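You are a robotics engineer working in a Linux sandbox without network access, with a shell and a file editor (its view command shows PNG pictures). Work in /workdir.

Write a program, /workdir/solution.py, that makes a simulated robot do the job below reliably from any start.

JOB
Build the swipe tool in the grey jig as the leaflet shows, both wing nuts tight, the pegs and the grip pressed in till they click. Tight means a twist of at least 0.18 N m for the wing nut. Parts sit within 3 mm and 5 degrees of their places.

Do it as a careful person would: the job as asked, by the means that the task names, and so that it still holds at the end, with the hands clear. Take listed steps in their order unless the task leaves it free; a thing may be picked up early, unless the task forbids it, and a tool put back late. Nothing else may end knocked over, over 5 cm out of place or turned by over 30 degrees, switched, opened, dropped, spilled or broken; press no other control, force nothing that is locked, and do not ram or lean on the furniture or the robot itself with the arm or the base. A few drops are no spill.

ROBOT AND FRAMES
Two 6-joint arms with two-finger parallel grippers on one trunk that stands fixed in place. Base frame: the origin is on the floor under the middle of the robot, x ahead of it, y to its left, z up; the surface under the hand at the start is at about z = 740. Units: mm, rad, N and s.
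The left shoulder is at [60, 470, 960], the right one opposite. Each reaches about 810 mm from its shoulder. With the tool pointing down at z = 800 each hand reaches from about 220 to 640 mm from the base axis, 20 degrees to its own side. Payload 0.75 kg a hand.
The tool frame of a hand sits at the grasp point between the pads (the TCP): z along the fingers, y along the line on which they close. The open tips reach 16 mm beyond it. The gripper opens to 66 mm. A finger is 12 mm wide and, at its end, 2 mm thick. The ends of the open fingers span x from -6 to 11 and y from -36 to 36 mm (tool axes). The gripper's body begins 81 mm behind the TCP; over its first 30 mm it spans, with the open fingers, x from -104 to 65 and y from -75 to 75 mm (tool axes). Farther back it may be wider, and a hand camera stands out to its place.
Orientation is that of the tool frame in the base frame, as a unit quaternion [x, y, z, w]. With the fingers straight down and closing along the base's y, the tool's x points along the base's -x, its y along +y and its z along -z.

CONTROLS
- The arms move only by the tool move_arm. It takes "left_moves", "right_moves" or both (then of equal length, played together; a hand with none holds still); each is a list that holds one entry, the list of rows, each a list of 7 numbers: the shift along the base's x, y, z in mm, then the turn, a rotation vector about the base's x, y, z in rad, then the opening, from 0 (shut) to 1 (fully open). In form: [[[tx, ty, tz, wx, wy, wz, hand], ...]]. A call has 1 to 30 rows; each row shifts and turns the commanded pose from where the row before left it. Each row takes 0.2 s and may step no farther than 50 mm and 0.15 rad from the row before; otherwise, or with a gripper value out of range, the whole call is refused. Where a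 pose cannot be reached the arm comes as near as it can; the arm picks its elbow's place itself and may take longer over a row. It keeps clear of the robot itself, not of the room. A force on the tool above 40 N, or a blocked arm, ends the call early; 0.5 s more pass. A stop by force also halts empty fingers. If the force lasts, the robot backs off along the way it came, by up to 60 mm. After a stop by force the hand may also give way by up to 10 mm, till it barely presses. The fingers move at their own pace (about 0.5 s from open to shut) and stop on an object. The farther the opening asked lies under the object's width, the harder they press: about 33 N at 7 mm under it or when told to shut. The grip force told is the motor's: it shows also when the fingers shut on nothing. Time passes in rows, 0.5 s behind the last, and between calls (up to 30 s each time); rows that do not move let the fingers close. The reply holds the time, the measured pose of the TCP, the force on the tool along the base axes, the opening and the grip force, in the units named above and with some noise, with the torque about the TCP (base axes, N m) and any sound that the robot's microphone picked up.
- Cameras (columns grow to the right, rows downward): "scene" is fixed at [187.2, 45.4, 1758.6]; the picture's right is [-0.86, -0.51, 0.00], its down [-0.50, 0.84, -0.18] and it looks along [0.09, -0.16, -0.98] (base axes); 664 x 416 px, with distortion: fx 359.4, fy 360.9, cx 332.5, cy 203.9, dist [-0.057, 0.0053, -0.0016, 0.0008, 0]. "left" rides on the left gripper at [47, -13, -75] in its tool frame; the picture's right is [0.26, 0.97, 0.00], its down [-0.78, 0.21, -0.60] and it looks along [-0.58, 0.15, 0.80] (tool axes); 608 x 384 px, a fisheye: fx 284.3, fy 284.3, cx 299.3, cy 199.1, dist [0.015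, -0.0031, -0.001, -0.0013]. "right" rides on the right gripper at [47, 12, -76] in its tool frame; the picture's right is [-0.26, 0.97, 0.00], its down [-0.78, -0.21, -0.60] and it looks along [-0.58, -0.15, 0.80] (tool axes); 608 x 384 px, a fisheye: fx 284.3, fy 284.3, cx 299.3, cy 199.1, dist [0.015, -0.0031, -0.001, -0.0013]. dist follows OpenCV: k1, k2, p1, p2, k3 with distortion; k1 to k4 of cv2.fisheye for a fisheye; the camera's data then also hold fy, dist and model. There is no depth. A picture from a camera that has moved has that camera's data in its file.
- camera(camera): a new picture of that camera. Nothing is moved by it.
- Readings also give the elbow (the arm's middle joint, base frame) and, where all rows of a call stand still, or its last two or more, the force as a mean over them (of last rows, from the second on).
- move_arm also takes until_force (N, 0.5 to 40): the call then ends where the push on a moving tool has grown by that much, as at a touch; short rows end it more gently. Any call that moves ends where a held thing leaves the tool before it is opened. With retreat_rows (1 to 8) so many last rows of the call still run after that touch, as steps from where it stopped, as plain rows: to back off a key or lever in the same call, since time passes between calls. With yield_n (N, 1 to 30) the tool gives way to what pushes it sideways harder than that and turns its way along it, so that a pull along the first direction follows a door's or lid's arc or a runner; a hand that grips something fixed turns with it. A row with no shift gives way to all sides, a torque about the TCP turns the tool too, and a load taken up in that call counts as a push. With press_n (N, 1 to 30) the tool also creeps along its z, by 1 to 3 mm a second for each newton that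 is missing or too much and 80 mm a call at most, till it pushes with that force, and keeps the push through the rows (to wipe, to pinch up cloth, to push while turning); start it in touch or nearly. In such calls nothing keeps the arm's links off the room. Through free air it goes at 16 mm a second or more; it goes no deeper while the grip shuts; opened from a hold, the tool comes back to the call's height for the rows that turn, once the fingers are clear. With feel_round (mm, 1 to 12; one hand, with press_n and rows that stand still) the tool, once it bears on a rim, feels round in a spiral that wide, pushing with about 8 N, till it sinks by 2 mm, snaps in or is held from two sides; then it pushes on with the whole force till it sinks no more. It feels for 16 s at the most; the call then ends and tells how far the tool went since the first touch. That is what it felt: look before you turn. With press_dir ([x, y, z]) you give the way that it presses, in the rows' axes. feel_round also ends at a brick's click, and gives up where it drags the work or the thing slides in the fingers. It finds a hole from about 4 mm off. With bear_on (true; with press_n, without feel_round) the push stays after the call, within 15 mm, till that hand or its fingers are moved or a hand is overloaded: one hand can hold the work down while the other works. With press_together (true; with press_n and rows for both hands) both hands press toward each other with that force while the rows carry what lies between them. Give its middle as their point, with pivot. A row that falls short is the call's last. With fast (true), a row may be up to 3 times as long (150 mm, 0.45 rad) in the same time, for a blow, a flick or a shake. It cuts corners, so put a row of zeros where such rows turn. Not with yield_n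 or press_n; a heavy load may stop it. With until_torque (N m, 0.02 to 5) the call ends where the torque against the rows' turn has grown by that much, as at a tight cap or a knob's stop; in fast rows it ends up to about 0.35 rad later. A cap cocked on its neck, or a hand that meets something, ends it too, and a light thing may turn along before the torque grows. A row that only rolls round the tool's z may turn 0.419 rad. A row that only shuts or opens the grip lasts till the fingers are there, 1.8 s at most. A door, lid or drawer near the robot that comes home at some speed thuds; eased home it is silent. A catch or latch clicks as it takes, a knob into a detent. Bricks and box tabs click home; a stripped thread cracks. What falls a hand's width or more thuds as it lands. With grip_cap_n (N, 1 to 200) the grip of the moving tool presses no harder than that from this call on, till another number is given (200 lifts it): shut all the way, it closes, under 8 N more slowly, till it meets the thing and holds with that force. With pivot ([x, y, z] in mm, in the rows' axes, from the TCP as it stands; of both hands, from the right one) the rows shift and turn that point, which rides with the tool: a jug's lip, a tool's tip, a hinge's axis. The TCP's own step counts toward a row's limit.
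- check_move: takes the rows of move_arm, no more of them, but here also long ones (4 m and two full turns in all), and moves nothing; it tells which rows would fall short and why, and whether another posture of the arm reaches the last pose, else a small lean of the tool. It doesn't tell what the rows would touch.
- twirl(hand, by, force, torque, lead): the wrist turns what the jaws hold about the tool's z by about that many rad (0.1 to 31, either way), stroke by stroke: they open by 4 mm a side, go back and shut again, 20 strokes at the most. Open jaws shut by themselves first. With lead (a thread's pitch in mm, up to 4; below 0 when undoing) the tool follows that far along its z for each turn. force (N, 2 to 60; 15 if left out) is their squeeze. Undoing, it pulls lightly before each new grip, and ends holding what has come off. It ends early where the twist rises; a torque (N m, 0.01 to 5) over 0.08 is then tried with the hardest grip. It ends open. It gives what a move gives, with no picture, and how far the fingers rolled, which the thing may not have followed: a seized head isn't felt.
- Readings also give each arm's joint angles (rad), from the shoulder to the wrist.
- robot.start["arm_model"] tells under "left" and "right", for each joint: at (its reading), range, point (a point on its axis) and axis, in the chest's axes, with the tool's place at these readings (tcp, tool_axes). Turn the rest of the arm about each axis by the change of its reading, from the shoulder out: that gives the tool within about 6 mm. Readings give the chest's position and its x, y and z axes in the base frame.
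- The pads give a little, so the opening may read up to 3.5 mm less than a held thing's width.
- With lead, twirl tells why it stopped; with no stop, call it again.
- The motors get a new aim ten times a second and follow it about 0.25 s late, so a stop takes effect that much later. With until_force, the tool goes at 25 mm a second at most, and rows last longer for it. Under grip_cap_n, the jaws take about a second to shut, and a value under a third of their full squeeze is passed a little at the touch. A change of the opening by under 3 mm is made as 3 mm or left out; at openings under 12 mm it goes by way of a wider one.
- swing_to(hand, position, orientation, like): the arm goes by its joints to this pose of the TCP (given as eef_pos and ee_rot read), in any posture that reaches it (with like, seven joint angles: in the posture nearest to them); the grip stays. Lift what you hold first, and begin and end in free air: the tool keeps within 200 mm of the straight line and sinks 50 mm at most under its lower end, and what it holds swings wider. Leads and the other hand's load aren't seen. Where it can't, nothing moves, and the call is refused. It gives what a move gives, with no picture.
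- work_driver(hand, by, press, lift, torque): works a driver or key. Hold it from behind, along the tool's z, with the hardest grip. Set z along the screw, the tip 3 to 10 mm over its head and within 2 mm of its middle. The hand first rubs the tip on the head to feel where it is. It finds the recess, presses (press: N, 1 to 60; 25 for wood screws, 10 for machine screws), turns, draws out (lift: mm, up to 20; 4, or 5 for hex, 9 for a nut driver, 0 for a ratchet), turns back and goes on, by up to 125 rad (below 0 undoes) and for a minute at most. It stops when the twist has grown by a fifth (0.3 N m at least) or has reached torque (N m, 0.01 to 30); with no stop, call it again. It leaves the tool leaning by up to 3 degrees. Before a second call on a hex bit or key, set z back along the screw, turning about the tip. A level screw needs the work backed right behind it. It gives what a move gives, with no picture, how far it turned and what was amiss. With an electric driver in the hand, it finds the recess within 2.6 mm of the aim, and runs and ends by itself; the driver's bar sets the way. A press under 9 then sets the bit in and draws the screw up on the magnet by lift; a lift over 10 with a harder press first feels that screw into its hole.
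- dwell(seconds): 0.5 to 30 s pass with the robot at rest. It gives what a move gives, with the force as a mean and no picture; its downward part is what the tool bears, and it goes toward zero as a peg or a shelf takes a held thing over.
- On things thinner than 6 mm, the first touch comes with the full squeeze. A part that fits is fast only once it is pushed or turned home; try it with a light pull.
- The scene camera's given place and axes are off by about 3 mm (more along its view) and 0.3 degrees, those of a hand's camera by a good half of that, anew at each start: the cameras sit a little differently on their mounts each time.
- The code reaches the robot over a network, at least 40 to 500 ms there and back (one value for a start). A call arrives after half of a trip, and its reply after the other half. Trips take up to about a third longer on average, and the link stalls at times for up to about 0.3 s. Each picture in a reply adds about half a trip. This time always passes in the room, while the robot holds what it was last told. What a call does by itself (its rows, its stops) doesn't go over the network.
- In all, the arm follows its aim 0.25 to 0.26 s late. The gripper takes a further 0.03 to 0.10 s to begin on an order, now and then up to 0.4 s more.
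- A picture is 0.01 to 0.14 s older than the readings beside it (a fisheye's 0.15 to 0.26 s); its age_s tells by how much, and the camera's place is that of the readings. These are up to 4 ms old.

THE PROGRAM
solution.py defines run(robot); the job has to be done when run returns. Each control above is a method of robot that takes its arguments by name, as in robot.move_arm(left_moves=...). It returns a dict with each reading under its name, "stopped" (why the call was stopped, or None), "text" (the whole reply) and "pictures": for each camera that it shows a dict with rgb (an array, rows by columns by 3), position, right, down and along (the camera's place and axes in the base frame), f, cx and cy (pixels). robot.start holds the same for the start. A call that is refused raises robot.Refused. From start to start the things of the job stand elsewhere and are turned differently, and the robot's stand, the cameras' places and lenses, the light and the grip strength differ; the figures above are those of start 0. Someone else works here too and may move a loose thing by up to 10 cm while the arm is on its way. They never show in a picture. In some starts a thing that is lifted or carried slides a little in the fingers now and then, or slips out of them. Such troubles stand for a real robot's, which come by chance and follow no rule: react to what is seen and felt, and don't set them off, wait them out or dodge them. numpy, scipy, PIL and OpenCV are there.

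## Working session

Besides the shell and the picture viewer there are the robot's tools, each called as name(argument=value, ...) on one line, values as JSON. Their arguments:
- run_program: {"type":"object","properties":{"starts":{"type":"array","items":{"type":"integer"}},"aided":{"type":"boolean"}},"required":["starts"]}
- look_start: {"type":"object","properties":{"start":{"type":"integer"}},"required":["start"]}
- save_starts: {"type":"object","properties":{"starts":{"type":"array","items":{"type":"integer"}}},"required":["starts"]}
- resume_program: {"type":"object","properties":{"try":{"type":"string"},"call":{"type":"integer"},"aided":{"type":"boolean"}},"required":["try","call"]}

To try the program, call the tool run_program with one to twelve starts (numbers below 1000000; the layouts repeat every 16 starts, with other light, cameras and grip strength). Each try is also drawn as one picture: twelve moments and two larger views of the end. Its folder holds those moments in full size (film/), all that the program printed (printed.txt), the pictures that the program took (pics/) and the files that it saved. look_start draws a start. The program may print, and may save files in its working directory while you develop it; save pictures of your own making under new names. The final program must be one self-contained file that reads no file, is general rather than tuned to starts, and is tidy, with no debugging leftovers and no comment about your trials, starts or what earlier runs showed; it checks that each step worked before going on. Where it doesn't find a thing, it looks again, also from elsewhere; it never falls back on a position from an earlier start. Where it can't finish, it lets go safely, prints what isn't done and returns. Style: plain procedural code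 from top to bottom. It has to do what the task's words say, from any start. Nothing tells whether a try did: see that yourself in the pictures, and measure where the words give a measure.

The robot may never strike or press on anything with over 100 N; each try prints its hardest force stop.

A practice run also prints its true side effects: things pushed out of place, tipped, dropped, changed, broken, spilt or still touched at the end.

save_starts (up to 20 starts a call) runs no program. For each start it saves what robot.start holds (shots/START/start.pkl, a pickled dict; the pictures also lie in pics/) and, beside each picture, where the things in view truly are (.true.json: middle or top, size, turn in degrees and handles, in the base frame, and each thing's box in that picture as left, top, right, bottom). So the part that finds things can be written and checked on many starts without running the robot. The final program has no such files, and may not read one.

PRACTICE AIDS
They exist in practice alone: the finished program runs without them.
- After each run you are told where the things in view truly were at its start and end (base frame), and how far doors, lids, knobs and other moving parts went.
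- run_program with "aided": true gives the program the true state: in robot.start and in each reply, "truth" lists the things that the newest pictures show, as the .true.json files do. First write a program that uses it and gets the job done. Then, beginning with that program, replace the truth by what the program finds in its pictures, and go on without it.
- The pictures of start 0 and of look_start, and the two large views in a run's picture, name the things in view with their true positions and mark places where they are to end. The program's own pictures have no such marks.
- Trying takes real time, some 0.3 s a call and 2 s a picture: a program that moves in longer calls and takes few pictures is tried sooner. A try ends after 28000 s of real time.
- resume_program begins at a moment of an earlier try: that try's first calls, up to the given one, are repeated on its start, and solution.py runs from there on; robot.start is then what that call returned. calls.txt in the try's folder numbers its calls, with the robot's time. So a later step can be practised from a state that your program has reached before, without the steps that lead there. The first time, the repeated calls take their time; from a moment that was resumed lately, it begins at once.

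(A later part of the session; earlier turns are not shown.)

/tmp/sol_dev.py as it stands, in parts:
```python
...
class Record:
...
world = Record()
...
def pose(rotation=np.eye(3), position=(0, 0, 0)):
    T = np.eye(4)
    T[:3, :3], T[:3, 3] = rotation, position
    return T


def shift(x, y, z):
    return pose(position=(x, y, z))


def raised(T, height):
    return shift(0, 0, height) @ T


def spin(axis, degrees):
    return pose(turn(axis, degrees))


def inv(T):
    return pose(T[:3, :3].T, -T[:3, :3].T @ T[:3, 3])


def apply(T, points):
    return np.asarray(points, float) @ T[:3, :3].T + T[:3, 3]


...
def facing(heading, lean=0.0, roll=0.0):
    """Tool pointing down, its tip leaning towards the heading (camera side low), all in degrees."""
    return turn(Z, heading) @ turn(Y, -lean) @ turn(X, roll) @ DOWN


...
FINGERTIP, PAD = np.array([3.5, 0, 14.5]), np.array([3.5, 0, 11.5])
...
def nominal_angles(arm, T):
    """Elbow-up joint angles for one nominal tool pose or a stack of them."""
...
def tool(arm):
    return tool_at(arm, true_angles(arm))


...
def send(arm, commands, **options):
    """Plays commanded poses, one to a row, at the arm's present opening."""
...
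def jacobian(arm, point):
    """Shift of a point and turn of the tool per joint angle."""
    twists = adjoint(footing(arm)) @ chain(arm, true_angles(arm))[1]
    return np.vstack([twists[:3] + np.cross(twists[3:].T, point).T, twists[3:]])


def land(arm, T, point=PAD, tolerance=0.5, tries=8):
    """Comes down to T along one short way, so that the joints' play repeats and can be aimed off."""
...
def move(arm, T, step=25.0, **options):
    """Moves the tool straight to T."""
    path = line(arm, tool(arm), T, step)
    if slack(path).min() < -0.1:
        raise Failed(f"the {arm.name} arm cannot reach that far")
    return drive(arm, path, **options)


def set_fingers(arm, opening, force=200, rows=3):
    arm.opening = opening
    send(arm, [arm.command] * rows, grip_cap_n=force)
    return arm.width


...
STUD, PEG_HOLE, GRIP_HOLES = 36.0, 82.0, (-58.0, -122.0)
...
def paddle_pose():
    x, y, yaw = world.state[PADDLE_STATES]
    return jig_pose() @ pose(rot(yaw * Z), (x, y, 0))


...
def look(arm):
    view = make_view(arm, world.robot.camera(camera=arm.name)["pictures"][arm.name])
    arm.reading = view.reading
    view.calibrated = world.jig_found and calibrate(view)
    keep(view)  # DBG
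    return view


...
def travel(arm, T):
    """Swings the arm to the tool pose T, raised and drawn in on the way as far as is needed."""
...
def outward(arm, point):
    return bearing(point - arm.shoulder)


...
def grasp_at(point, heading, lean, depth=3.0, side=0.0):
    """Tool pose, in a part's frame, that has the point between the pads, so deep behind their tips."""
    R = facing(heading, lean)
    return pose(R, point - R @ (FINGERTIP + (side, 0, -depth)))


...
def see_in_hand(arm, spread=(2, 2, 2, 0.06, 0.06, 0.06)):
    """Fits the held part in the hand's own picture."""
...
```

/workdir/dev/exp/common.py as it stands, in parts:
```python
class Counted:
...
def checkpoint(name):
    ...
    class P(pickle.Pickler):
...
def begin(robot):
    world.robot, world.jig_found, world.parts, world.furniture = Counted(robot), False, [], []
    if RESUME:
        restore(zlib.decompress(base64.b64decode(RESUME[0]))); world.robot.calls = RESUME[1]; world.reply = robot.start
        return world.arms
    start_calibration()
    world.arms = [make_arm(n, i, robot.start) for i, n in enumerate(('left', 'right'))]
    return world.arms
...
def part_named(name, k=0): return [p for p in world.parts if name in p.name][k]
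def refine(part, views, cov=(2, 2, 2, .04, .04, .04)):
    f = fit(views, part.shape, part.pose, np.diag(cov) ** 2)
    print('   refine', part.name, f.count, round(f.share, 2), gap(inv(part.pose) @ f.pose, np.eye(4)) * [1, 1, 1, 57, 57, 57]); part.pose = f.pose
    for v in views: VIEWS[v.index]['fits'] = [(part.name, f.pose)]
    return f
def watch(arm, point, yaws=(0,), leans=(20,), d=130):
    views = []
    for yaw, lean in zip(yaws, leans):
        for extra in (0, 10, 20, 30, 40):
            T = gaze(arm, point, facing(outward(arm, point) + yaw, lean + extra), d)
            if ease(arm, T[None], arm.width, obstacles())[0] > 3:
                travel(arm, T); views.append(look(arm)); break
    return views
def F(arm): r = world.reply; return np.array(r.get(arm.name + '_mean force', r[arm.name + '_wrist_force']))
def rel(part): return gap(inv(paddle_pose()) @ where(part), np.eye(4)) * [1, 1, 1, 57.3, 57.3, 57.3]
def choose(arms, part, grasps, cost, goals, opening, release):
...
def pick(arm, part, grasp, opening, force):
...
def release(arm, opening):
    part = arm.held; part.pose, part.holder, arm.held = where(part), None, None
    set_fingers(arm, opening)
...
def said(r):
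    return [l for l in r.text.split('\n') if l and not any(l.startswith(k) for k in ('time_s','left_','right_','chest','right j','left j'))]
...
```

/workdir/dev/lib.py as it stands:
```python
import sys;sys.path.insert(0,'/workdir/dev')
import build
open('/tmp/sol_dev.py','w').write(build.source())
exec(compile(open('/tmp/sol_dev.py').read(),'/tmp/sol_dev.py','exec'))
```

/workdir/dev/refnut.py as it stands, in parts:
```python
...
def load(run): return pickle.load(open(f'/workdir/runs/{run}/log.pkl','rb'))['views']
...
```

```bash
cd /workdir; cut -c1-200 runs/021_start0/printed.txt
```

```text
0 total 0 heading 0 0 span 260 fit 79 0.69 [-0.09  0.26 -0.28 -0.01  0.02  0.77] z 17.72 [(104, 1.0, 7.5), (59, 0.98, 1.6)] paddle [-0.18  0.36  0.03]
    width 30.5 [-0.68 -0.16 -0.26] torque [-0.22 -0.04  0.08] [0.23 0.18 5.63]
    turned 259.7 of 260 nut 150.0 [778.0, 796.0] 0 off [0.58 0.27 0.16] torque [ 0.05 -0.35  0.1 ] [ 5.9  4.1 -6.3] 30.5 []
1 total 260 heading 290 0 span 290 fit 54 0.56 [-0.05  0.22 -0.14 -0.01  0.01 -3.1 ] z 16.85 [(175, 1.0, 2.5), (37, 0.95, 1.0)] paddle [-0.14  0.44  0.02]
    width 11.8 [-0.76  0.13  1.4 ] torque [-0.13 -0.11  0.1 ] [ 0.08 -0.13  5.48]
    turned 290.0 of 290 nut -142.0 [776.0, 794.0] 0 off [ 0.27 -0.76 -0.93] torque [-0.08  0.21  0.01] [11.1  7.9 -5.2] 11.8 []
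2 total 550 heading 250 0 span 300 fit 73 0.63 [ 0.21  0.08 -0.27 -0.    0.02  0.57] z 15.77 [(83, 1.0, 2.1), (41, 1.0, 1.3)] paddle [-0.12  0.46  0.01]
    width 11.8 [-0.77 -0.06  0.67] torque [-0.19  0.31 -0.02] [6.11 4.86 7.12]
    turned 299.9 of 300 nut -79.0 [775.0, 794.0] 0 off [ 0.74 -1.17 -0.95] torque [-0.2   0.34  0.09] [14.3 11.8 -4.4] 11.8 []
3 total 850 heading 180 0 span 300 fit 94 0.82 [ 0.06 -0.12 -0.11  0.02 -0.01  2.17] z 14.83 [(168, 1.0, 2.2), (50, 0.96, 0.0)] paddle [-0.11  0.44 -0.01]
    width 30.5 [-0.3   0.11 -0.41] torque [-0.21 -0.13  0.05] [-0.63 -0.73  5.21]
    turned 299.9 of 300 nut -19.0 [775.0, 793.0] 0 off [ 1.07 -0.25 -0.97] torque [-0.17  0.34  0.03] [12.8 10.9 -5. ] 30.5 []
4 total 1150 heading 110 0 span 300 fit 49 0.51 [-0.03 -0.17 -0.15  0.02 -0.   -0.72] z 13.85 [(160, 1.0, 0.8), (38, 0.95, 1.4)] paddle [-0.08  0.47 -0.01]
    width 11.8 [-0.4  -0.42  0.05] torque [ 0.13  0.   -0.02] [-1.91 -1.82  4.82]
    turned 300.0 of 300 nut 40.0 [774.0, 792.0] 0 off [ 0.23 -0.45 -0.6 ] torque [-0.12  0.22  0.01] [10.6  9.2 -5.3] 11.8 []
5 total 1450 heading 70 0 span 300 fit 73 0.65 [ 0.   -0.06 -0.24 -0.01 -0.01  0.05] z 12.78 [(74, 1.0, 2.3), (43, 1.0, 0.5)] paddle [-0.05  0.49  0.  ]
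    width 11.8 [-0.47 -0.1   0.35] torque [ 0.19 -0.05  0.03] [-2.   -2.11  4.66]
    turned 299.8 of 300 nut 103.0 [773.0, 791.0] 0 off [ 0.83 -0.98 -0.76] torque [ 0.1  -0.09  0.  ] [ 9.   8.5 -6.5] 11.8 []
6 total 1749 heading 180 25 span 90 fit 77 0.78 [-0.08 -0.06 -0.2   0.01  0.02  2.06] z 11.74 [(110, 0.92, 2.3), (26, 0.9, 1.7)] paddle [0.07 0.49 0.  ]
    width 30.5 [-0.07  0.22  1.07] torque [-0.39  0.    0.  ] [-1.11 -1.25  6.38]
    turned 90.6 of 90 nut 12.0 [773.0, 791.0] 1 off [ 0.73  1.06 -0.09] torque [ 0.22 -0.3   0.12] [-15.4 -18.3   1.4] 30.5 []
7 total 1840 heading 0 25 span 90 fit 74 0.75 [ 0.11 -0.14  0.15  0.01  0.    0.66] z 11.64 [(158, 0.99, 0.6), (32, 0.97, 1.9)] paddle [0.13 0.49 0.01]
    width 30.5 [-0.09  0.86  1.74] torque [-0.06  0.01  0.  ] [-0.45 -0.83  4.97]
    turned 89.5 of 90 nut -77.0 [777.0, 795.0] 1 off [-0.33 -1.21  4.2 ] torque [ 0.28 -0.15  0.09] [-6.2 -7.4  1.9] 30.5 []
8 total 1929 heading 0 25 span 90 fit 68 0.72 [-0.06 -0.32 -0.52  0.01 -0.03 -0.61] z 10.87 [(109, 0.92, 9.9), (27, 0.9, 8.7)] paddle [ 0.03  0.37 -0.01]
    width 30.5 [-0.68  0.17 -0.59] torque [-0.48  0.04 -0.07] [2.22 3.18 6.34]
== checkpoint grip8 call 294 t=602.9
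    turned 14.6 of 15 nut -92.0 [772.0, 790.0] 0 off [-0.47 -1.   -0.24] torque [ 0.29 -0.06  0.1 ] [-3.7 -6.9  5.6] 30.5 []
    turned 30.3 of 30 nut -107.0 [772.0, 790.0] 0 off [-0.62 -0.36 -0.39] torque [ 0.26 -0.09  0.09] [-3.7 -5.2  5.5] 30.5 []
    turned 45.2 of 45 nut -122.0 [772.0, 790.0] 0 off [-0.55 -0.44 -0.43] torque [ 0.37 -0.18  0.08] [ -8.3 -10.2   6.6] 30.5 []
    turned 60.0 of 60 nut -137.0 [772.0, 790.0] 0 off [-0.79 -0.31 -0.63] torque [ 0.3  -0.33  0.2 ] [ -9.2 -10.6   5.4] 30.5 []
    turned 74.2 of 75 nut -151.0 [772.0, 790.0] 0 off [-0.6  -0.1  -0.82] torque [ 0.14 -0.21  0.22] [ -9.6 -11.8   5.4] 30.5 []
    turned 89.8 of 90 nut -167.0 [772.0, 790.0] 0 off [-0.41  0.18 -0.72] torque [-0.03 -0.2   0.13] [-5.2 -7.3  6.3] 30.5 []
9 total 2019 heading 180 25 span 90 fit 73 0.74 [-0.13 -0.45 -0.04  0.01  0.    0.19] z 10.58 [(130, 0.99, 20.2), (29, 0.97, 6.5)] paddle [-0.08  0.34 -0.02]
    width 30.5 [ 0.86 -0.02  0.62] torque [-0.16  0.39  0.24] [4.7  2.65 4.01]
== checkpoint grip9 call 315 t=631.4
    turned 15.2 of 15 nut 177.0 [773.0, 791.0] 0 off [-0.05  0.48  0.58] torque [0.01 0.33 0.14] [13.4  8.5 -8.3] 30.5 []
    turned 29.8 of 30 nut 162.0 [773.0, 792.0] 1 off [-0.05  0.41  1.19] torque [0.05 0.27 0.13] [13.3  9.3 -9. ] 30.5 []
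    turned 44.9 of 45 nut 147.0 [773.0, 792.0] 1 off [-0.14  0.59  1.12] torque [-0.06  0.3   0.1 ] [11.4  9.  -7.9] 30.5 []
    turned 60.0 of 60 nut 132.0 [773.0, 791.0] 1 off [0.36 0.52 0.94] torque [ 0.15 -0.05 -0.06] [ 9.6  8.8 -3.7] 30.5 []
    turned 75.4 of 75 nut 117.0 [773.0, 791.0] 1 off [0.43 0.04 0.31] torque [ 0.4  -0.13  0.02] [-3.2 -4.6  2.8] 30.5 []
    turned 90.1 of 90 nut 102.0 [772.0, 791.0] 1 off [ 0.69 -0.    0.2 ] torque [ 0.47 -0.09  0.07] [-2.4 -4.6  1.1] 30.5 []
10 total 2109 heading 180 25 span 90 fit 68 0.72 [-0.21  0.35 -0.02 -0.02  0.01 -0.92] z 10.31 [(111, 0.93, 9.1)] paddle [-0.13  0.29 -0.02]
    width 30.5 [-1.69 -0.22 -1.07] torque [-0.16  0.12 -0.13] [0.6  0.66 4.49]
== checkpoint grip10 call 336 t=653.4
    turned 14.8 of 15 nut 87.0 [772.0, 790.0] 0 off [-0.07 -0.66 -0.13] torque [ 0.36 -0.19  0.23] [-5.1 -7.5  7.2] 30.5 []
    turned 29.9 of 30 nut 72.0 [772.0, 790.0] 0 off [-0.14 -0.43 -0.12] torque [ 0.34 -0.3   0.24] [-6.1 -8.9  6.1] 30.5 []
    turned 44.1 of 45 nut 58.0 [772.0, 790.0] 0 off [ 0.02 -0.28 -0.41] torque [ 0.19 -0.35  0.27] [-5.9 -9.3  7.4] 30.5 []
    turned 58.2 of 60 nut 44.0 [772.0, 790.0] 0 off [-0.01 -0.19 -0.39] torque [ 0.09 -0.26  0.4 ] [-8.2 -9.2  6.3] 30.5 []
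    turned 74.4 of 75 nut 101.0 [772.0, 790.0] 0 off [-2.21  3.46 -3.19] torque [ 0.22 -0.29  0.17] [-7.4 -9.4  2.6] 11.5 []
    turned 89.2 of 90 nut 86.0 [772.0, 790.0] 0 off [-1.25  3.71 -3.13] torque [ 0.25 -0.39  0.17] [-10.  -10.4   4. ] 11.5 []
11 total 2198 heading 0 25 span 90 fit 19 0.19 [-0.13 -0.14 -0.06  0.   -0.01  5.85] z 10.0 [] paddle [-0.13  0.29 -0.02]
    width 11.5 [ 0.03 -0.02  0.08] torque [-0.01 -0.05 -0.01] [-0.57 -1.13  4.76]
== checkpoint grip11 call 357 t=681.9
    turned 14.5 of 15 nut 71.0 [772.0, 790.0] 0 off [0.71 0.28 0.68] torque [-0.15  0.28  0.29] [14.3  7.5 -7.2] 11.5 []
    turned 28.9 of 30 nut 57.0 [773.0, 791.0] 1 off [0.73 0.61 1.63] torque [0.04 0.28 0.21] [12.5  9.3 -8.8] 11.5 []
    turned 43.7 of 45 nut 47.0 [773.0, 792.0] 1 off [0.42 0.34 1.98] torque [-0.06  0.3   0.24] [12.1  9.  -8.6] 11.8 []
    turned 59.0 of 60 nut 44.0 [774.0, 792.0] 1 off [1.11 0.77 2.21] torque [-0.14  0.29  0.16] [11.6  9.5 -7.6] 12.2 []
    turned 75.4 of 75 nut 44.0 [772.0, 790.0] 0 off [ 0.33 -0.44 -0.09] torque [ 0.27 -0.13 -0.09] [-5.9 -6.4  4.7] 12.0 []
    turned 89.3 of 90 nut 44.0 [772.0, 790.0] 0 off [-0.84 -0.66 -0.06] torque [ 0.41 -0.1   0.21] [-6.2 -8.9  3.8] 11.5 []
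12 total 2288 heading 0 25 span 90 fit 10 0.1 [ 0.08 -0.05  0.14 -0.    0.    3.53] z 9.9 [(107, 0.93, 6.7)] paddle [-0.11  0.25 -0.06]
    width 11.8 [-0.63 -0.54 -1.35] torque [ 0.09  0.09 -0.05] [-0.43 -0.82  5.06]
== checkpoint grip12 call 377 t=702.2
    turned 13.3 of 15 nut 35.0 [772.0, 790.0] 0 off [-0.18  0.21 -0.25] torque [ 0.51 -0.08  0.39] [-5.6 -7.7  5.9] 11.8 []
    turned 27.7 of 30 nut 22.0 [772.0, 790.0] 0 off [ 0.04  0.27 -0.41] torque [0.61 0.01 0.55] [-5.9 -8.9  6.3] 12.0 []
    turned 42.2 of 45 nut 10.0 [772.0, 790.0] 0 off [ 0.48 -0.01 -0.42] torque [ 0.5  -0.13  0.81] [-5.  -8.7  4.7] 12.5 []
    turned 56.7 of 60 nut 0.0 [772.0, 790.0] 0 off [ 0.79 -0.64 -0.39] torque [ 0.47 -0.29  0.85] [ -7.8 -12.3   5.9] 14.0 []
    turned 70.6 of 75 nut -11.0 [772.0, 790.0] 0 off [ 0.67 -0.82 -0.62] torque [ 0.44 -0.33  1.06] [-10.1 -14.4   7.9] 15.0 []
    turned 85.0 of 90 nut -17.0 [772.0, 790.0] 0 off [-1.3   0.11 -0.8 ] torque [ 0.33 -0.26  1.08] [-12.1 -15.9   8.5] 17.8 []
13 total 2373 heading 180 25 span 90 fit 19 0.19 [-0.1   0.07  0.21  0.   -0.01  3.4 ] z 9.87 [(32, 1.0, 4.4), (29, 0.97, 3.1)] paddle [-0.05  0.23 -0.04]
    width 14.8 [ 1.19 -0.53  0.23] torque [-0.42  0.16  0.86] [4.78 1.42 4.62]
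== checkpoint grip13 call 399 t=732.5
    turned 10.3 of 15 nut -21.0 [773.0, 791.0] 1 off [ 1.01 -0.91  0.36] torque [-0.34  0.16  1.21] [16.3  8.3 -5.5] 18.0 []
    turned 23.9 of 30 nut -31.0 [773.0, 791.0] 1 off [ 1.46 -1.37  0.78] torque [-0.25  0.32  1.21] [15.   6.8 -6.6] 19.2 []
    turned 43.7 of 45 nut -35.0 [772.0, 790.0] 0 off [ 2.91 -4.89  0.17] torque [-0.17  0.37  0.56] [13.7  5.2 -5.4] 20.2 []
    turned 59.7 of 60 nut -35.0 [772.0, 790.0] 0 off [ 4.32 -5.32  2.68] torque [-0.09  0.47  0.22] [10.   4.1 -3.2] 17.0 []
    turned 75.1 of 75 nut -35.0 [772.0, 790.0] 0 off [ 3.36 -5.51  2.89] torque [-0.2   0.46  0.02] [ 7.1  3.  -1.4] 17.5 []
    turned 84.4 of 90 nut -35.0 [772.0, 790.0] 0 off [-3.18 -2.09  1.51] torque [-0.04 -0.02  0.12] [-1.5  0.7  3.9] 4.2 ['stops so far: 1, the hardest at 48 N', 'stopped in row 4 (right hand): the fo
14 total 2457 heading 180 25 span 90 fit 11 0.14 [ 0.01 -0.    0.02 -0.   -0.   -1.38] z 9.66 [] paddle [-0.05  0.23 -0.04]
    width 6.0 [-3.37 -1.09  7.88] torque [-0.51  0.24 -0.13] [ -8.52 -12.51  18.51]
== checkpoint grip14 call 426 t=769.2
    turned 15.7 of 15 nut -35.0 [777.0, 796.0] 2 off [-1.49 -0.63 -0.27] torque [ 0.42 -0.08 -0.07] [-6.5 -8.6  5.3] 4.8 ['stops so far: 1, the hardest at 48 N']
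    turned 29.4 of 30 nut -35.0 [772.0, 790.0] 0 off [-3.88  1.04 -1.93] torque [ 0.23 -0.16  0.17] [-0.9 -1.7 -1.6] 0.0 ['stops so far: 1, the hardest at 48 N', 'stopped in row 4 (right hand): the he
    turned 45.0 of 45 nut -35.0 [772.0, 790.0] 0 off [-3.01 -0.52 -2.78] torque [ 0.21 -0.09  0.24] [-11.1 -12.3   7.9] 0.0 ['stops so far: 1, the hardest at 48 N']
    turned 59.7 of 60 nut -35.0 [772.0, 790.0] 0 off [-4.25 -1.66 -3.16] torque [ 0.22 -0.15  0.29] [-11.5 -14.5   8. ] 0.0 ['stops so far: 1, the hardest at 48 N']
    turned 74.5 of 75 nut -36.0 [772.0, 790.0] 0 off [-6.82 -3.14 -3.37] torque [ 0.18 -0.12  0.32] [-18.7 -19.6  12.4] 0.0 ['stops so far: 1, the hardest at 48 N']
    turned 89.4 of 90 nut -36.0 [772.0, 790.0] 0 off [-9.64 -3.37 -3.8 ] torque [-0.31  0.1   0.2 ] [-17.4 -15.1  14.8] 0.0 ['stops so far: 1, the hardest at 48 N']
15 total 2547 heading 0 25 span 90 fit 13 0.14 [ 0.07  0.16  0.04 -0.    0.   -3.1 ] z 9.44 [(44, 0.86, 7.1)] paddle [-0.05  0.25 -0.04]
    width 11.5 [-2.64  4.34 -0.74] torque [-0.09  0.19  0.19] [-0.6   0.65  3.04]
== checkpoint grip15 call 448 t=800.1
    turned 11.4 of 15 nut -37.0 [772.0, 790.0] 0 off [-0.44 -1.01 -0.73] torque [-0.22  0.07  0.94] [13.1  5.6 -4. ] 13.2 ['stops so far: 2, the hardest at 62 N']
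    turned 27.9 of 30 nut -38.0 [771.0, 795.0] 10 off [0.81 2.1  3.09] torque [ 0.08 -0.31  0.45] [ 9.9  6.7 -6.2] 15.0 ['stops so far: 2, the hardest at 62 N']
    turned 44.2 of 45 nut -41.0 [770.0, 798.0] 18 off [-3.86  7.47  5.75] torque [0.01 0.35 0.19] [ 9.6  8.7 -1.3] 7.0 ['stops so far: 2, the hardest at 62 N']
    turned 59.0 of 60 nut -40.0 [770.0, 798.0] 19 off [-2.77  7.94  5.85] torque [0.05 0.16 0.1 ] [10.8 11.  -3. ] 7.0 ['stops so far: 2, the hardest at 62 N']
    turned 74.1 of 75 nut -39.0 [770.0, 798.0] 18 off [-4.07  8.92  5.97] torque [-0.11  0.17 -0.01] [ 9.9 10.7 -4.4] 6.0 ['stops so far: 2, the hardest at 62 N']
    turned 89.6 of 90 nut -25.0 [777.0, 798.0] 6 off [-2.7   8.08  2.63] torque [-0.34  0.2   0.04] [3.7 4.  1.2] 0.0 ['stops so far: 2, the hardest at 62 N', 'stopped in row 4 (right hand): the held 
16 total 2636 heading 0 25 span 90 fit 17 0.18 [-0.09 -0.12 -0.09  0.01 -0.01 -6.36] z 9.1 [(29, 1.0, 0.1)] paddle [-0.05  0.24 -0.04]
    width 12.5 [0.48 0.5  1.99] torque [-0.11  0.06 -0.14] [-2.07 -1.5   7.99]
== checkpoint grip16 call 469 t=822.8
    turned 14.1 of 15 nut -4.0 [772.0, 798.0] 14 off [-1.6  -0.53  0.36] torque [ 0.46 -0.1   0.2 ] [-4.3 -6.2  7.6] 11.8 ['stops so far: 2, the hardest at 62 N']
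    turned 28.6 of 30 nut -5.0 [772.0, 798.0] 14 off [-2.57  0.22 -0.25] torque [ 0.31 -0.08  0.25] [-5.4 -7.4  8.3] 12.5 ['stops so far: 2, the hardest at 62 N']
    turned 43.6 of 45 nut -5.0 [772.0, 798.0] 13 off [-1.72  0.48 -0.29] torque [ 0.06 -0.24  0.23] [-3.5 -5.7  6.1] 12.2 ['stops so far: 2, the hardest at 62 N']
    turned 57.2 of 60 nut -5.0 [772.0, 798.0] 13 off [-1.15  0.57 -0.35] torque [-0.06 -0.23  0.48] [-5.1 -8.   6.1] 12.2 ['stops so far: 2, the hardest at 62 N']
    turned 71.5 of 75 nut -15.0 [773.0, 798.0] 13 off [-0.73  0.25 -0.23] torque [-0.04 -0.14  0.63] [ -6.2 -10.7   7. ] 12.8 ['stops so far: 2, the hardest at 62 N']
    turned 84.0 of 90 nut -23.0 [772.0, 798.0] 13 off [-0.58  0.72  0.07] torque [ 0.57 -0.18  1.22] [-10.5 -12.8   9.3] 13.8 ['stops so far: 2, the hardest at 62 N']
17 total 2720 heading 180 25 span 90 fit 19 0.21 [ 0.1   0.2  -0.12 -0.01  0.01 -6.63] z 8.74 [(35, 0.8, 1.7)] paddle [-0.05  0.25 -0.04]
    width 14.0 [-7.31  8.57  1.3 ] torque [-0.07 -0.13  0.16] [-0.45  0.9   6.73]
== checkpoint grip17 call 491 t=853.3
    turned 13.7 of 15 nut -22.0 [772.0, 798.0] 14 off [-5.79  2.15  2.03] torque [-0.23  0.32  0.31] [7.9 3.6 0.7] 5.8 ['stops so far: 2, the hardest at 62 N']
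    turned 28.1 of 30 nut -21.0 [773.0, 798.0] 12 off [-7.58  3.91  1.96] torque [-0.29  0.61  0.55] [ 9.2  4.8 -4.6] 5.2 ['stops so far: 2, the hardest at 62 N']
    turned 43.4 of 45 nut -20.0 [773.0, 798.0] 12 off [-7.94  7.74  5.49] torque [ 0.09 -0.26 -0.14] [-5.  -3.5  0. ] 0.0 ['stops so far: 2, the hardest at 62 N', 'stopped in row 4 (right hand): the h
    turned 59.6 of 60 nut -20.0 [773.0, 798.0] 12 off [0.35 5.01 2.7 ] torque [ 0.14 -0.09 -0.11] [ 7.   6.2 -6.2] 0.0 ['stops so far: 2, the hardest at 62 N']
    turned 74.7 of 75 nut -20.0 [773.0, 798.0] 12 off [1.35 3.11 1.51] torque [-0.15  0.29  0.01] [11.2  8.3 -5.2] 0.0 ['stops so far: 2, the hardest at 62 N']
    turned 89.4 of 90 nut -20.0 [773.0, 798.0] 12 off [2.11 2.09 0.21] torque [ 0.24 -0.11  0.03] [-6.7 -6.5  5.5] 0.0 ['stops so far: 2, the hardest at 62 N']
18 total 2810 heading 180 25 span 90 fit 8 0.09 [-0.12 -0.11  0.12  0.   -0.01  2.5 ] z 8.61 [] paddle [-0.05  0.25 -0.04]
    width 12.5 [0.27 1.14 2.28] torque [ 0.31 -0.02 -0.36] [-5.15 -4.69  8.96]
== checkpoint grip18 call 513 t=877.5
    turned 14.4 of 15 nut -4.0 [774.0, 798.0] 11 off [-0.79 -0.47 -0.06] torque [ 0.36 -0.02  0.24] [-6.6 -9.2  8.7] 12.0 ['stops so far: 2, the hardest at 62 N']
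    turned 29.1 of 30 nut -4.0 [774.0, 798.0] 11 off [-0.6  -0.66 -0.17] torque [ 0.25 -0.08  0.23] [-3.8 -8.5  6.6] 12.5 ['stops so far: 2, the hardest at 62 N']
    turned 43.8 of 45 nut -4.0 [774.0, 798.0] 11 off [ 0.33 -1.2  -0.16] torque [ 0.09 -0.1   0.15] [-5.2 -8.   6.4] 12.5 ['stops so far: 2, the hardest at 62 N']
    turned 57.2 of 60 nut -5.0 [774.0, 798.0] 11 off [ 0.02 -1.35 -0.3 ] torque [-0.12 -0.04  0.52] [-5.1 -8.5  8.6] 12.0 ['stops so far: 2, the hardest at 62 N']
    turned 71.8 of 75 nut -18.0 [774.0, 798.0] 11 off [-0.68 -1.66  0.16] torque [-0.01 -0.03  0.67] [ -9.3 -12.2   7.6] 12.5 ['stops so far: 2, the hardest at 62 N']
    turned 84.7 of 90 nut -22.0 [773.0, 798.0] 11 off [-1.08 -0.21  0.29] torque [ 0.28 -0.18  1.16] [-12.6 -16.8   8.5] 14.5 ['stops so far: 2, the hardest at 62 N']
19 total 2894 heading 0 25 span 90 fit 22 0.24 [-0.1  -0.22 -0.12  0.01 -0.   -3.86] z 8.26 [(39, 0.8, 1.7)] paddle [-0.05  0.25 -0.05]
    width 14.5 [-7.66  7.3   1.99] torque [ 0.08 -0.1  -0.21] [-7.4  -3.67  8.9 ]
== checkpoint grip19 call 536 t=909.5
    turned 13.3 of 15 nut -22.0 [773.0, 798.0] 12 off [-1.67  0.8   0.54] torque [-0.12  0.08  0.51] [11.2  5.6 -2.1] 15.0 ['stops so far: 2, the hardest at 62 N']
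    turned 28.5 of 30 nut -21.0 [773.0, 798.0] 13 off [-7.24  4.49  1.73] torque [-0.17  0.5   0.43] [8.1 5.4 0. ] 5.2 ['stops so far: 2, the hardest at 62 N']
    turned 43.8 of 45 nut -20.0 [773.0, 798.0] 13 off [-7.55 10.19  4.92] torque [-0.14  0.11  0.12] [ 2.8  2.2 -0.3] 0.0 ['stops so far: 2, the hardest at 62 N', 'stopped in row 4 (right hand): the h
    turned 59.4 of 60 nut -20.0 [773.0, 798.0] 13 off [-5.22  9.85  2.24] torque [-0.05  0.34  0.  ] [ 8.7  9.8 -3.6] 0.0 ['stops so far: 2, the hardest at 62 N']
    turned 74.6 of 75 nut -20.0 [773.0, 798.0] 13 off [-1.7   5.73  2.8 ] torque [ 0.1  -0.04 -0.12] [ 7.3  8.  -5.7] 0.0 ['stops so far: 2, the hardest at 62 N']
    turned 89.2 of 90 nut -20.0 [773.0, 798.0] 13 off [-1.41  5.35  1.59] torque [ 0.24 -0.18 -0.02] [-3.7 -2.7  6.9] 0.0 ['stops so far: 2, the hardest at 62 N']
{'name': 'wing nut', 'centre': [442.0, -111.0, 788.0], 'size': [32.0, 14.0, 18.0], 'yaw': -24.0, 'tilt': 0, 'foot_top_z': [779.0, 797.0]} 837.9039816856384
   truth clamp bar [-4.5  0.  16. ] -87.0 0 {'foot_top_z': [773.0, 779.0]}
   truth swipe paddle [-72.5  -4.   15. ] -87.0 0 {'foot_top_z': [759.0, 792.0]}
```

```bash
cd /workdir/dev; python3 - <<'E'
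exec(open('/workdir/dev/lib.py').read())
L=pickle.load(open('/workdir/runs/021_start0/log.pkl','rb'))
T=L['trace']; arm=Record(**L['arms'][1]); out=[]
for k,t in enumerate(T):
    r=t['reply']
    if r['time_s']>735: break
    if r['right_grip_force']>5:
        tq=np.array(r['right_torque']); c=nominal_angles(arm,t['command'])
        out.append(f"{tq@t['tool'][:3,2]:.2f}/{tq[2]:.2f}/{(c-t['reading'])[5]*1e3:.0f}")
    elif out: print(round(r['time_s']),' '.join(out)); out=[]
print('free air')
for run in ('021_start0','016_start0'):
  T=pickle.load(open(f'/workdir/runs/{run}/log.pkl','rb'))['trace']
  for n in ('left','right'):
    for w in (-1,1):
        x=[np.array(t['reply'][n+'_torque'])@t['tool'][:3,2] for t in T if t['arm']==n and t['way'][5]==w and len(t['rows'])>4 and t['reply'][n+'_grip_force']<5 and t['reply']['time_s']<735]
        if x: print(run,n,w,len(x),np.round([np.mean(x),np.std(x)],3))
E
```

```text
389 -0.08/0.08/-1 -0.08/0.08/968 -0.10/0.10/10
420 -0.10/0.10/2 -0.07/0.07/1455 -0.01/0.01/0
452 0.02/-0.02/-4 -0.03/0.03/1592 -0.09/0.09/-1
484 -0.05/0.05/-4 -0.03/0.03/1586 -0.03/0.03/-3
517 0.02/-0.02/-3 0.02/-0.02/1588 -0.01/0.01/-5
549 -0.03/0.03/-9 -0.02/0.02/1587 0.00/0.00/0
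569 -0.16/0.00/-4 0.03/0.12/-1
593 0.01/0.00/-7 0.02/0.09/7
615 -0.13/-0.07/-5 0.03/0.10/1 0.04/0.09/-5 0.10/0.08/-5 0.01/0.20/-4 -0.09/0.22/8 -0.04/0.13/1
643 -0.04/0.24/-8 0.01/0.14/-5 -0.00/0.13/5 0.00/0.10/7 0.09/-0.06/4 0.11/0.02/-11 0.13/0.07/-7
665 0.06/-0.13/-8 -0.05/0.23/-8 -0.04/0.24/-7 -0.10/0.27/9 -0.25/0.40/26 -0.00/0.17/-0 0.03/0.17/5
694 -0.01/-0.01/-9 -0.14/0.29/12 -0.07/0.21/21 -0.12/0.24/20 -0.09/0.16/15 0.15/-0.09/-3 -0.04/0.21/8
714 0.09/-0.05/-13 -0.14/0.39/14 -0.24/0.55/29 -0.51/0.81/38 -0.53/0.85/57 -0.72/1.06/75 -0.81/1.08/84
free air
021_start0 right -1 36 [-0.03  0.04]
021_start0 right 1 7 [0.06 0.04]
016_start0 left -1 8 [-0.07  0.03]
016_start0 left 1 1 [0.08 0.  ]
016_start0 right -1 3 [-0.03  0.06]
016_start0 right 1 4 [0.01 0.06]
```

```bash
cd /workdir/dev; cat >> exp/common.py <<'E'
def near_truth(name, point):
    for c in ('scene', 'right', 'left'):
        for t in world.robot.camera(camera=c)['truth']:
            if t['name'] == name and np.linalg.norm(np.array(t['centre'][:2]) - point[:2]) < 30: return t['centre'], t.get('tilt'), t['foot_top_z']
E
cat > exp/e20.py <<'E'
def push(arm, force, point=FINGERTIP):
    J = jacobian(arm, apply(tool(arm), point))
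    return J.T @ np.r_[0, 0, -force, 0, 0, 0] / (np.array([95, 290, 260, 12, 12, 10]) * 1e3)
@guarded
def run(robot):
    left, right = begin(robot)
    arm = right; world.tag = 'peg'
    part_named('nut', 0).pose = paddle_pose() @ shift(0, -STUD, 18) @ spin(Z, 140)
    part = part_named('peg', 0)
    refine(part, watch(arm, apply(part.pose, (0, 0, 9)), (0, -70, 70), (15, 25, 25), 115), (1.5, 1.5, 1.5, .03, .03, .001))
    opts = [(h, l, z) for h in (0, 180) for l in range(-60, 61, 5) for z in (13, 16)]
    grasps = np.array([grasp_at((0, 0, z), h, l, 4) for h, l, z in opts])
    goals = [paddle_pose() @ shift(0, -PEG_HOLE, 1) @ spin(Z, a) for a in range(0, 360, 10)]
    s, a, b, k, arm, goal = choose([arm], part, grasps, np.array([abs(l) * .05 for h, l, s in opts]), goals, 28, 22)
    print('peg', opts[k], s, a, b); goal = inv(paddle_pose()) @ goal
    pick(arm, part, grasps[k], 28, 200)
    see_in_hand(arm, (1, 1, 1, .02, .08, .001)); sp = (.5, .5, .5, .01, .04, .001)
    at = lambda h: paddle_pose() @ raised(goal, h - 1) @ inv(part.in_hand)
    travel(arm, at(40)); see_in_hand(arm, sp)
    land(arm, at(12), part.in_hand[:3, 3], 1); see_in_hand(arm, sp); P = at(0) @ part.in_hand[:, 3]
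    world.goal = goal; checkpoint('peg_over')
    e = land(arm, at(10), apply(part.in_hand, (0, 0, -8)), 0.4); print('  over', round(e, 2), rel(part), near_truth(part.name, P))
    for n in range(8):
        r = send(arm, [raised(arm.command, -3)] * 2); see_in_hand(arm, sp); print('  down', rel(part), F(arm), said(r), near_truth(part.name, P))
        if F(arm)[2] > 22: break
    checkpoint('peg_down')
    release(arm, 24); look(arm); move(arm, raised(tool(arm), 40)); look(arm); print(near_truth(part.name, P))
    set_fingers(arm, 0, 20)
    R = facing(outward(arm, P[:3]), 15); T = pose(R, P[:3] + 32 * Z - R @ FINGERTIP)
    travel(arm, raised(T, 20)); land(arm, T, FINGERTIP, .7)
    for n in range(10):
        r = send(arm, [raised(arm.command, -3)] * 2); print('  press', apply(inv(paddle_pose()) @ tool(arm), FINGERTIP), F(arm), said(r), near_truth(part.name, P))
        if F(arm)[2] > 32: break
    move(arm, raised(tool(arm), 40)); part.pose = paddle_pose() @ raised(goal, -1); checkpoint('peg_in')
    world.tag = 'grip'; part = part_named('grip'); set_fingers(arm, 66)
    refine(part, watch(arm, apply(part.pose, (0, 0, 9)), (0, -70, 70), (15, 25, 25), 140), (2, 2, 1.5, .03, .03, .03))
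    opts = [(h, l) for h in (0, 180) for l in range(-45, 46, 5)]
    grasps = np.array([grasp_at((0, 0, 8), h, l, 4) for h, l in opts])
    goals = [paddle_pose() @ shift(-90, 0, 1) @ spin(Z, a) for a in (0, 180)]
    s, a, b, k, arm, goal = choose([arm], part, grasps, np.array([abs(l - 15) * .05 for h, l in opts]), goals, 42, 34)
    print('grip', opts[k], s, a, b); goal = inv(paddle_pose()) @ goal
    pick(arm, part, grasps[k], 42, 200)
    see_in_hand(arm, (1, 1, 1, .02, .03, .01)); sp = (.5, .5, .5, .01, .02, .005)
    travel(arm, at(40)); see_in_hand(arm, sp)
    land(arm, at(12), part.in_hand[:3, 3], 1); see_in_hand(arm, sp); P = at(0) @ part.in_hand[:, 3]
    world.goal = goal; checkpoint('grip_over')
    e = land(arm, at(10), part.in_hand[:3, 3], 0.4); print('  over', round(e, 2), rel(part), near_truth(part.name, P))
    for n in range(8):
        r = send(arm, [raised(arm.command, -3)] * 2); see_in_hand(arm, sp); print('  down', rel(part), F(arm), said(r), near_truth(part.name, P))
        if F(arm)[2] > 22: break
    checkpoint('grip_down')
    release(arm, 36); look(arm); move(arm, raised(tool(arm), 40)); look(arm); print(near_truth(part.name, P))
E
python3 build.py e20 016_start0 released
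```

```text
resume 016_start0 call 189
1129 lines
```

resume_program(try="016_start0", call=189, aided=true)

```text
start 0: the program ran to its end; ended at 398 s after 11 calls; force stops 1, the hardest at 56 N; side effects: swipe block is still touched; picture: runs/022_start0/film.png
truly, at the start (base frame, mm): swipe sheet middle [378.0, 221.0, 761.0], turned 2.0 degrees; rubber strip middle [380.0, 161.0, 761.0], turned 2.0 degrees; clamp bar middle [383.0, 108.0, 763.0], turned 2.0 degrees; wing nut middle [328.0, -292.0, 761.0], turned -179.0 degrees; wing nut middle [277.0, -307.0, 747.0], turned -32.0 degrees; guide peg middle [307.0, -197.0, 751.0], turned -95.0 degrees; guide peg middle [429.0, -197.0, 751.0], turned -105.0 degrees; teal grip middle [343.0, -410.0, 751.0], turned 0.0 degrees; parts block middle [390.0, -290.0, 750.0], turned -90.0 degrees; swipe paddle middle [378.0, -75.0, 768.0], turned -90.0 degrees; strip rest middle [380.0, 171.0, 750.0], turned -88.0 degrees; leaflet middle [719.0, -195.0, 873.0], turned -90.0 degrees
truly, at the end (base frame, mm): swipe sheet middle [461.0, -74.0, 762.0], turned -89.0 degrees; rubber strip middle [445.0, -74.0, 764.0], turned -90.0 degrees; clamp bar middle [445.0, -74.0, 769.0], turned -90.0 degrees; wing nut middle [445.0, -111.0, 787.0], turned 50.0 degrees; wing nut middle [277.0, -307.0, 747.0], turned -32.0 degrees; guide peg middle [307.0, -197.0, 751.0], turned -95.0 degrees; guide peg middle [429.0, -197.0, 751.0], turned -105.0 degrees; teal grip middle [343.0, -410.0, 751.0], turned 0.0 degrees; parts block middle [390.0, -290.0, 750.0], turned -90.0 degrees; swipe paddle middle [378.0, -75.0, 768.0], turned -90.0 degrees; leaflet middle [719.0, -195.0, 873.0], turned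 -90.0 degrees; strip rest middle [380.0, 171.0, 750.0], turned -88.0 degrees
   refine guide peg 96 0.36 [ 0.39  1.26  0.53 -0.37 -1.43  0.  ]
peg (0, 20, 13) 0.09488481965758089 -0.2857490341320412 2.2716898009964805
Traceback (most recent call last):
  File "solution.py", line 992, in run
    try: f(robot)
         ~^^^^^^^
  File "solution.py", line 1092, in run
    pick(arm, part, grasps[k], 28, 200)
    ~~~~^^^^^^^^^^^^^^^^^^^^^^^^^^^^^^^
  File "solution.py", line 1024, in pick
    travel(arm, raised(T, 35)); land(arm, raised(T, 22), tolerance=1.2, tries=3); v = look(arm)
    ~~~~~~^^^^^^^^^^^^^^^^^^^^
  File "solution.py", line 880, in travel
    raise Failed(f"the {arm.name} arm was stopped on its way")
<run_path>.Failed: the right arm was stopped on its way
```

```bash
cd /workdir; cut -c1-170 runs/022_start0/printed.txt
```

```text
   refine guide peg 96 0.36 [ 0.39  1.26  0.53 -0.37 -1.43  0.  ]
peg (0, 20, 13) 0.09488481965758089 -0.2857490341320412 2.2716898009964805
Traceback (most recent call last):
  File "solution.py", line 992, in run
    try: f(robot)
         ~^^^^^^^
  File "solution.py", line 1092, in run
    pick(arm, part, grasps[k], 28, 200)
    ~~~~^^^^^^^^^^^^^^^^^^^^^^^^^^^^^^^
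  File "solution.py", line 1024, in pick
    travel(arm, raised(T, 35)); land(arm, raised(T, 22), tolerance=1.2, tries=3); v = look(arm)
    ~~~~~~^^^^^^^^^^^^^^^^^^^^
  File "solution.py", line 880, in travel
    raise Failed(f"the {arm.name} arm was stopped on its way")
<run_path>.Failed: the right arm was stopped on its way
```

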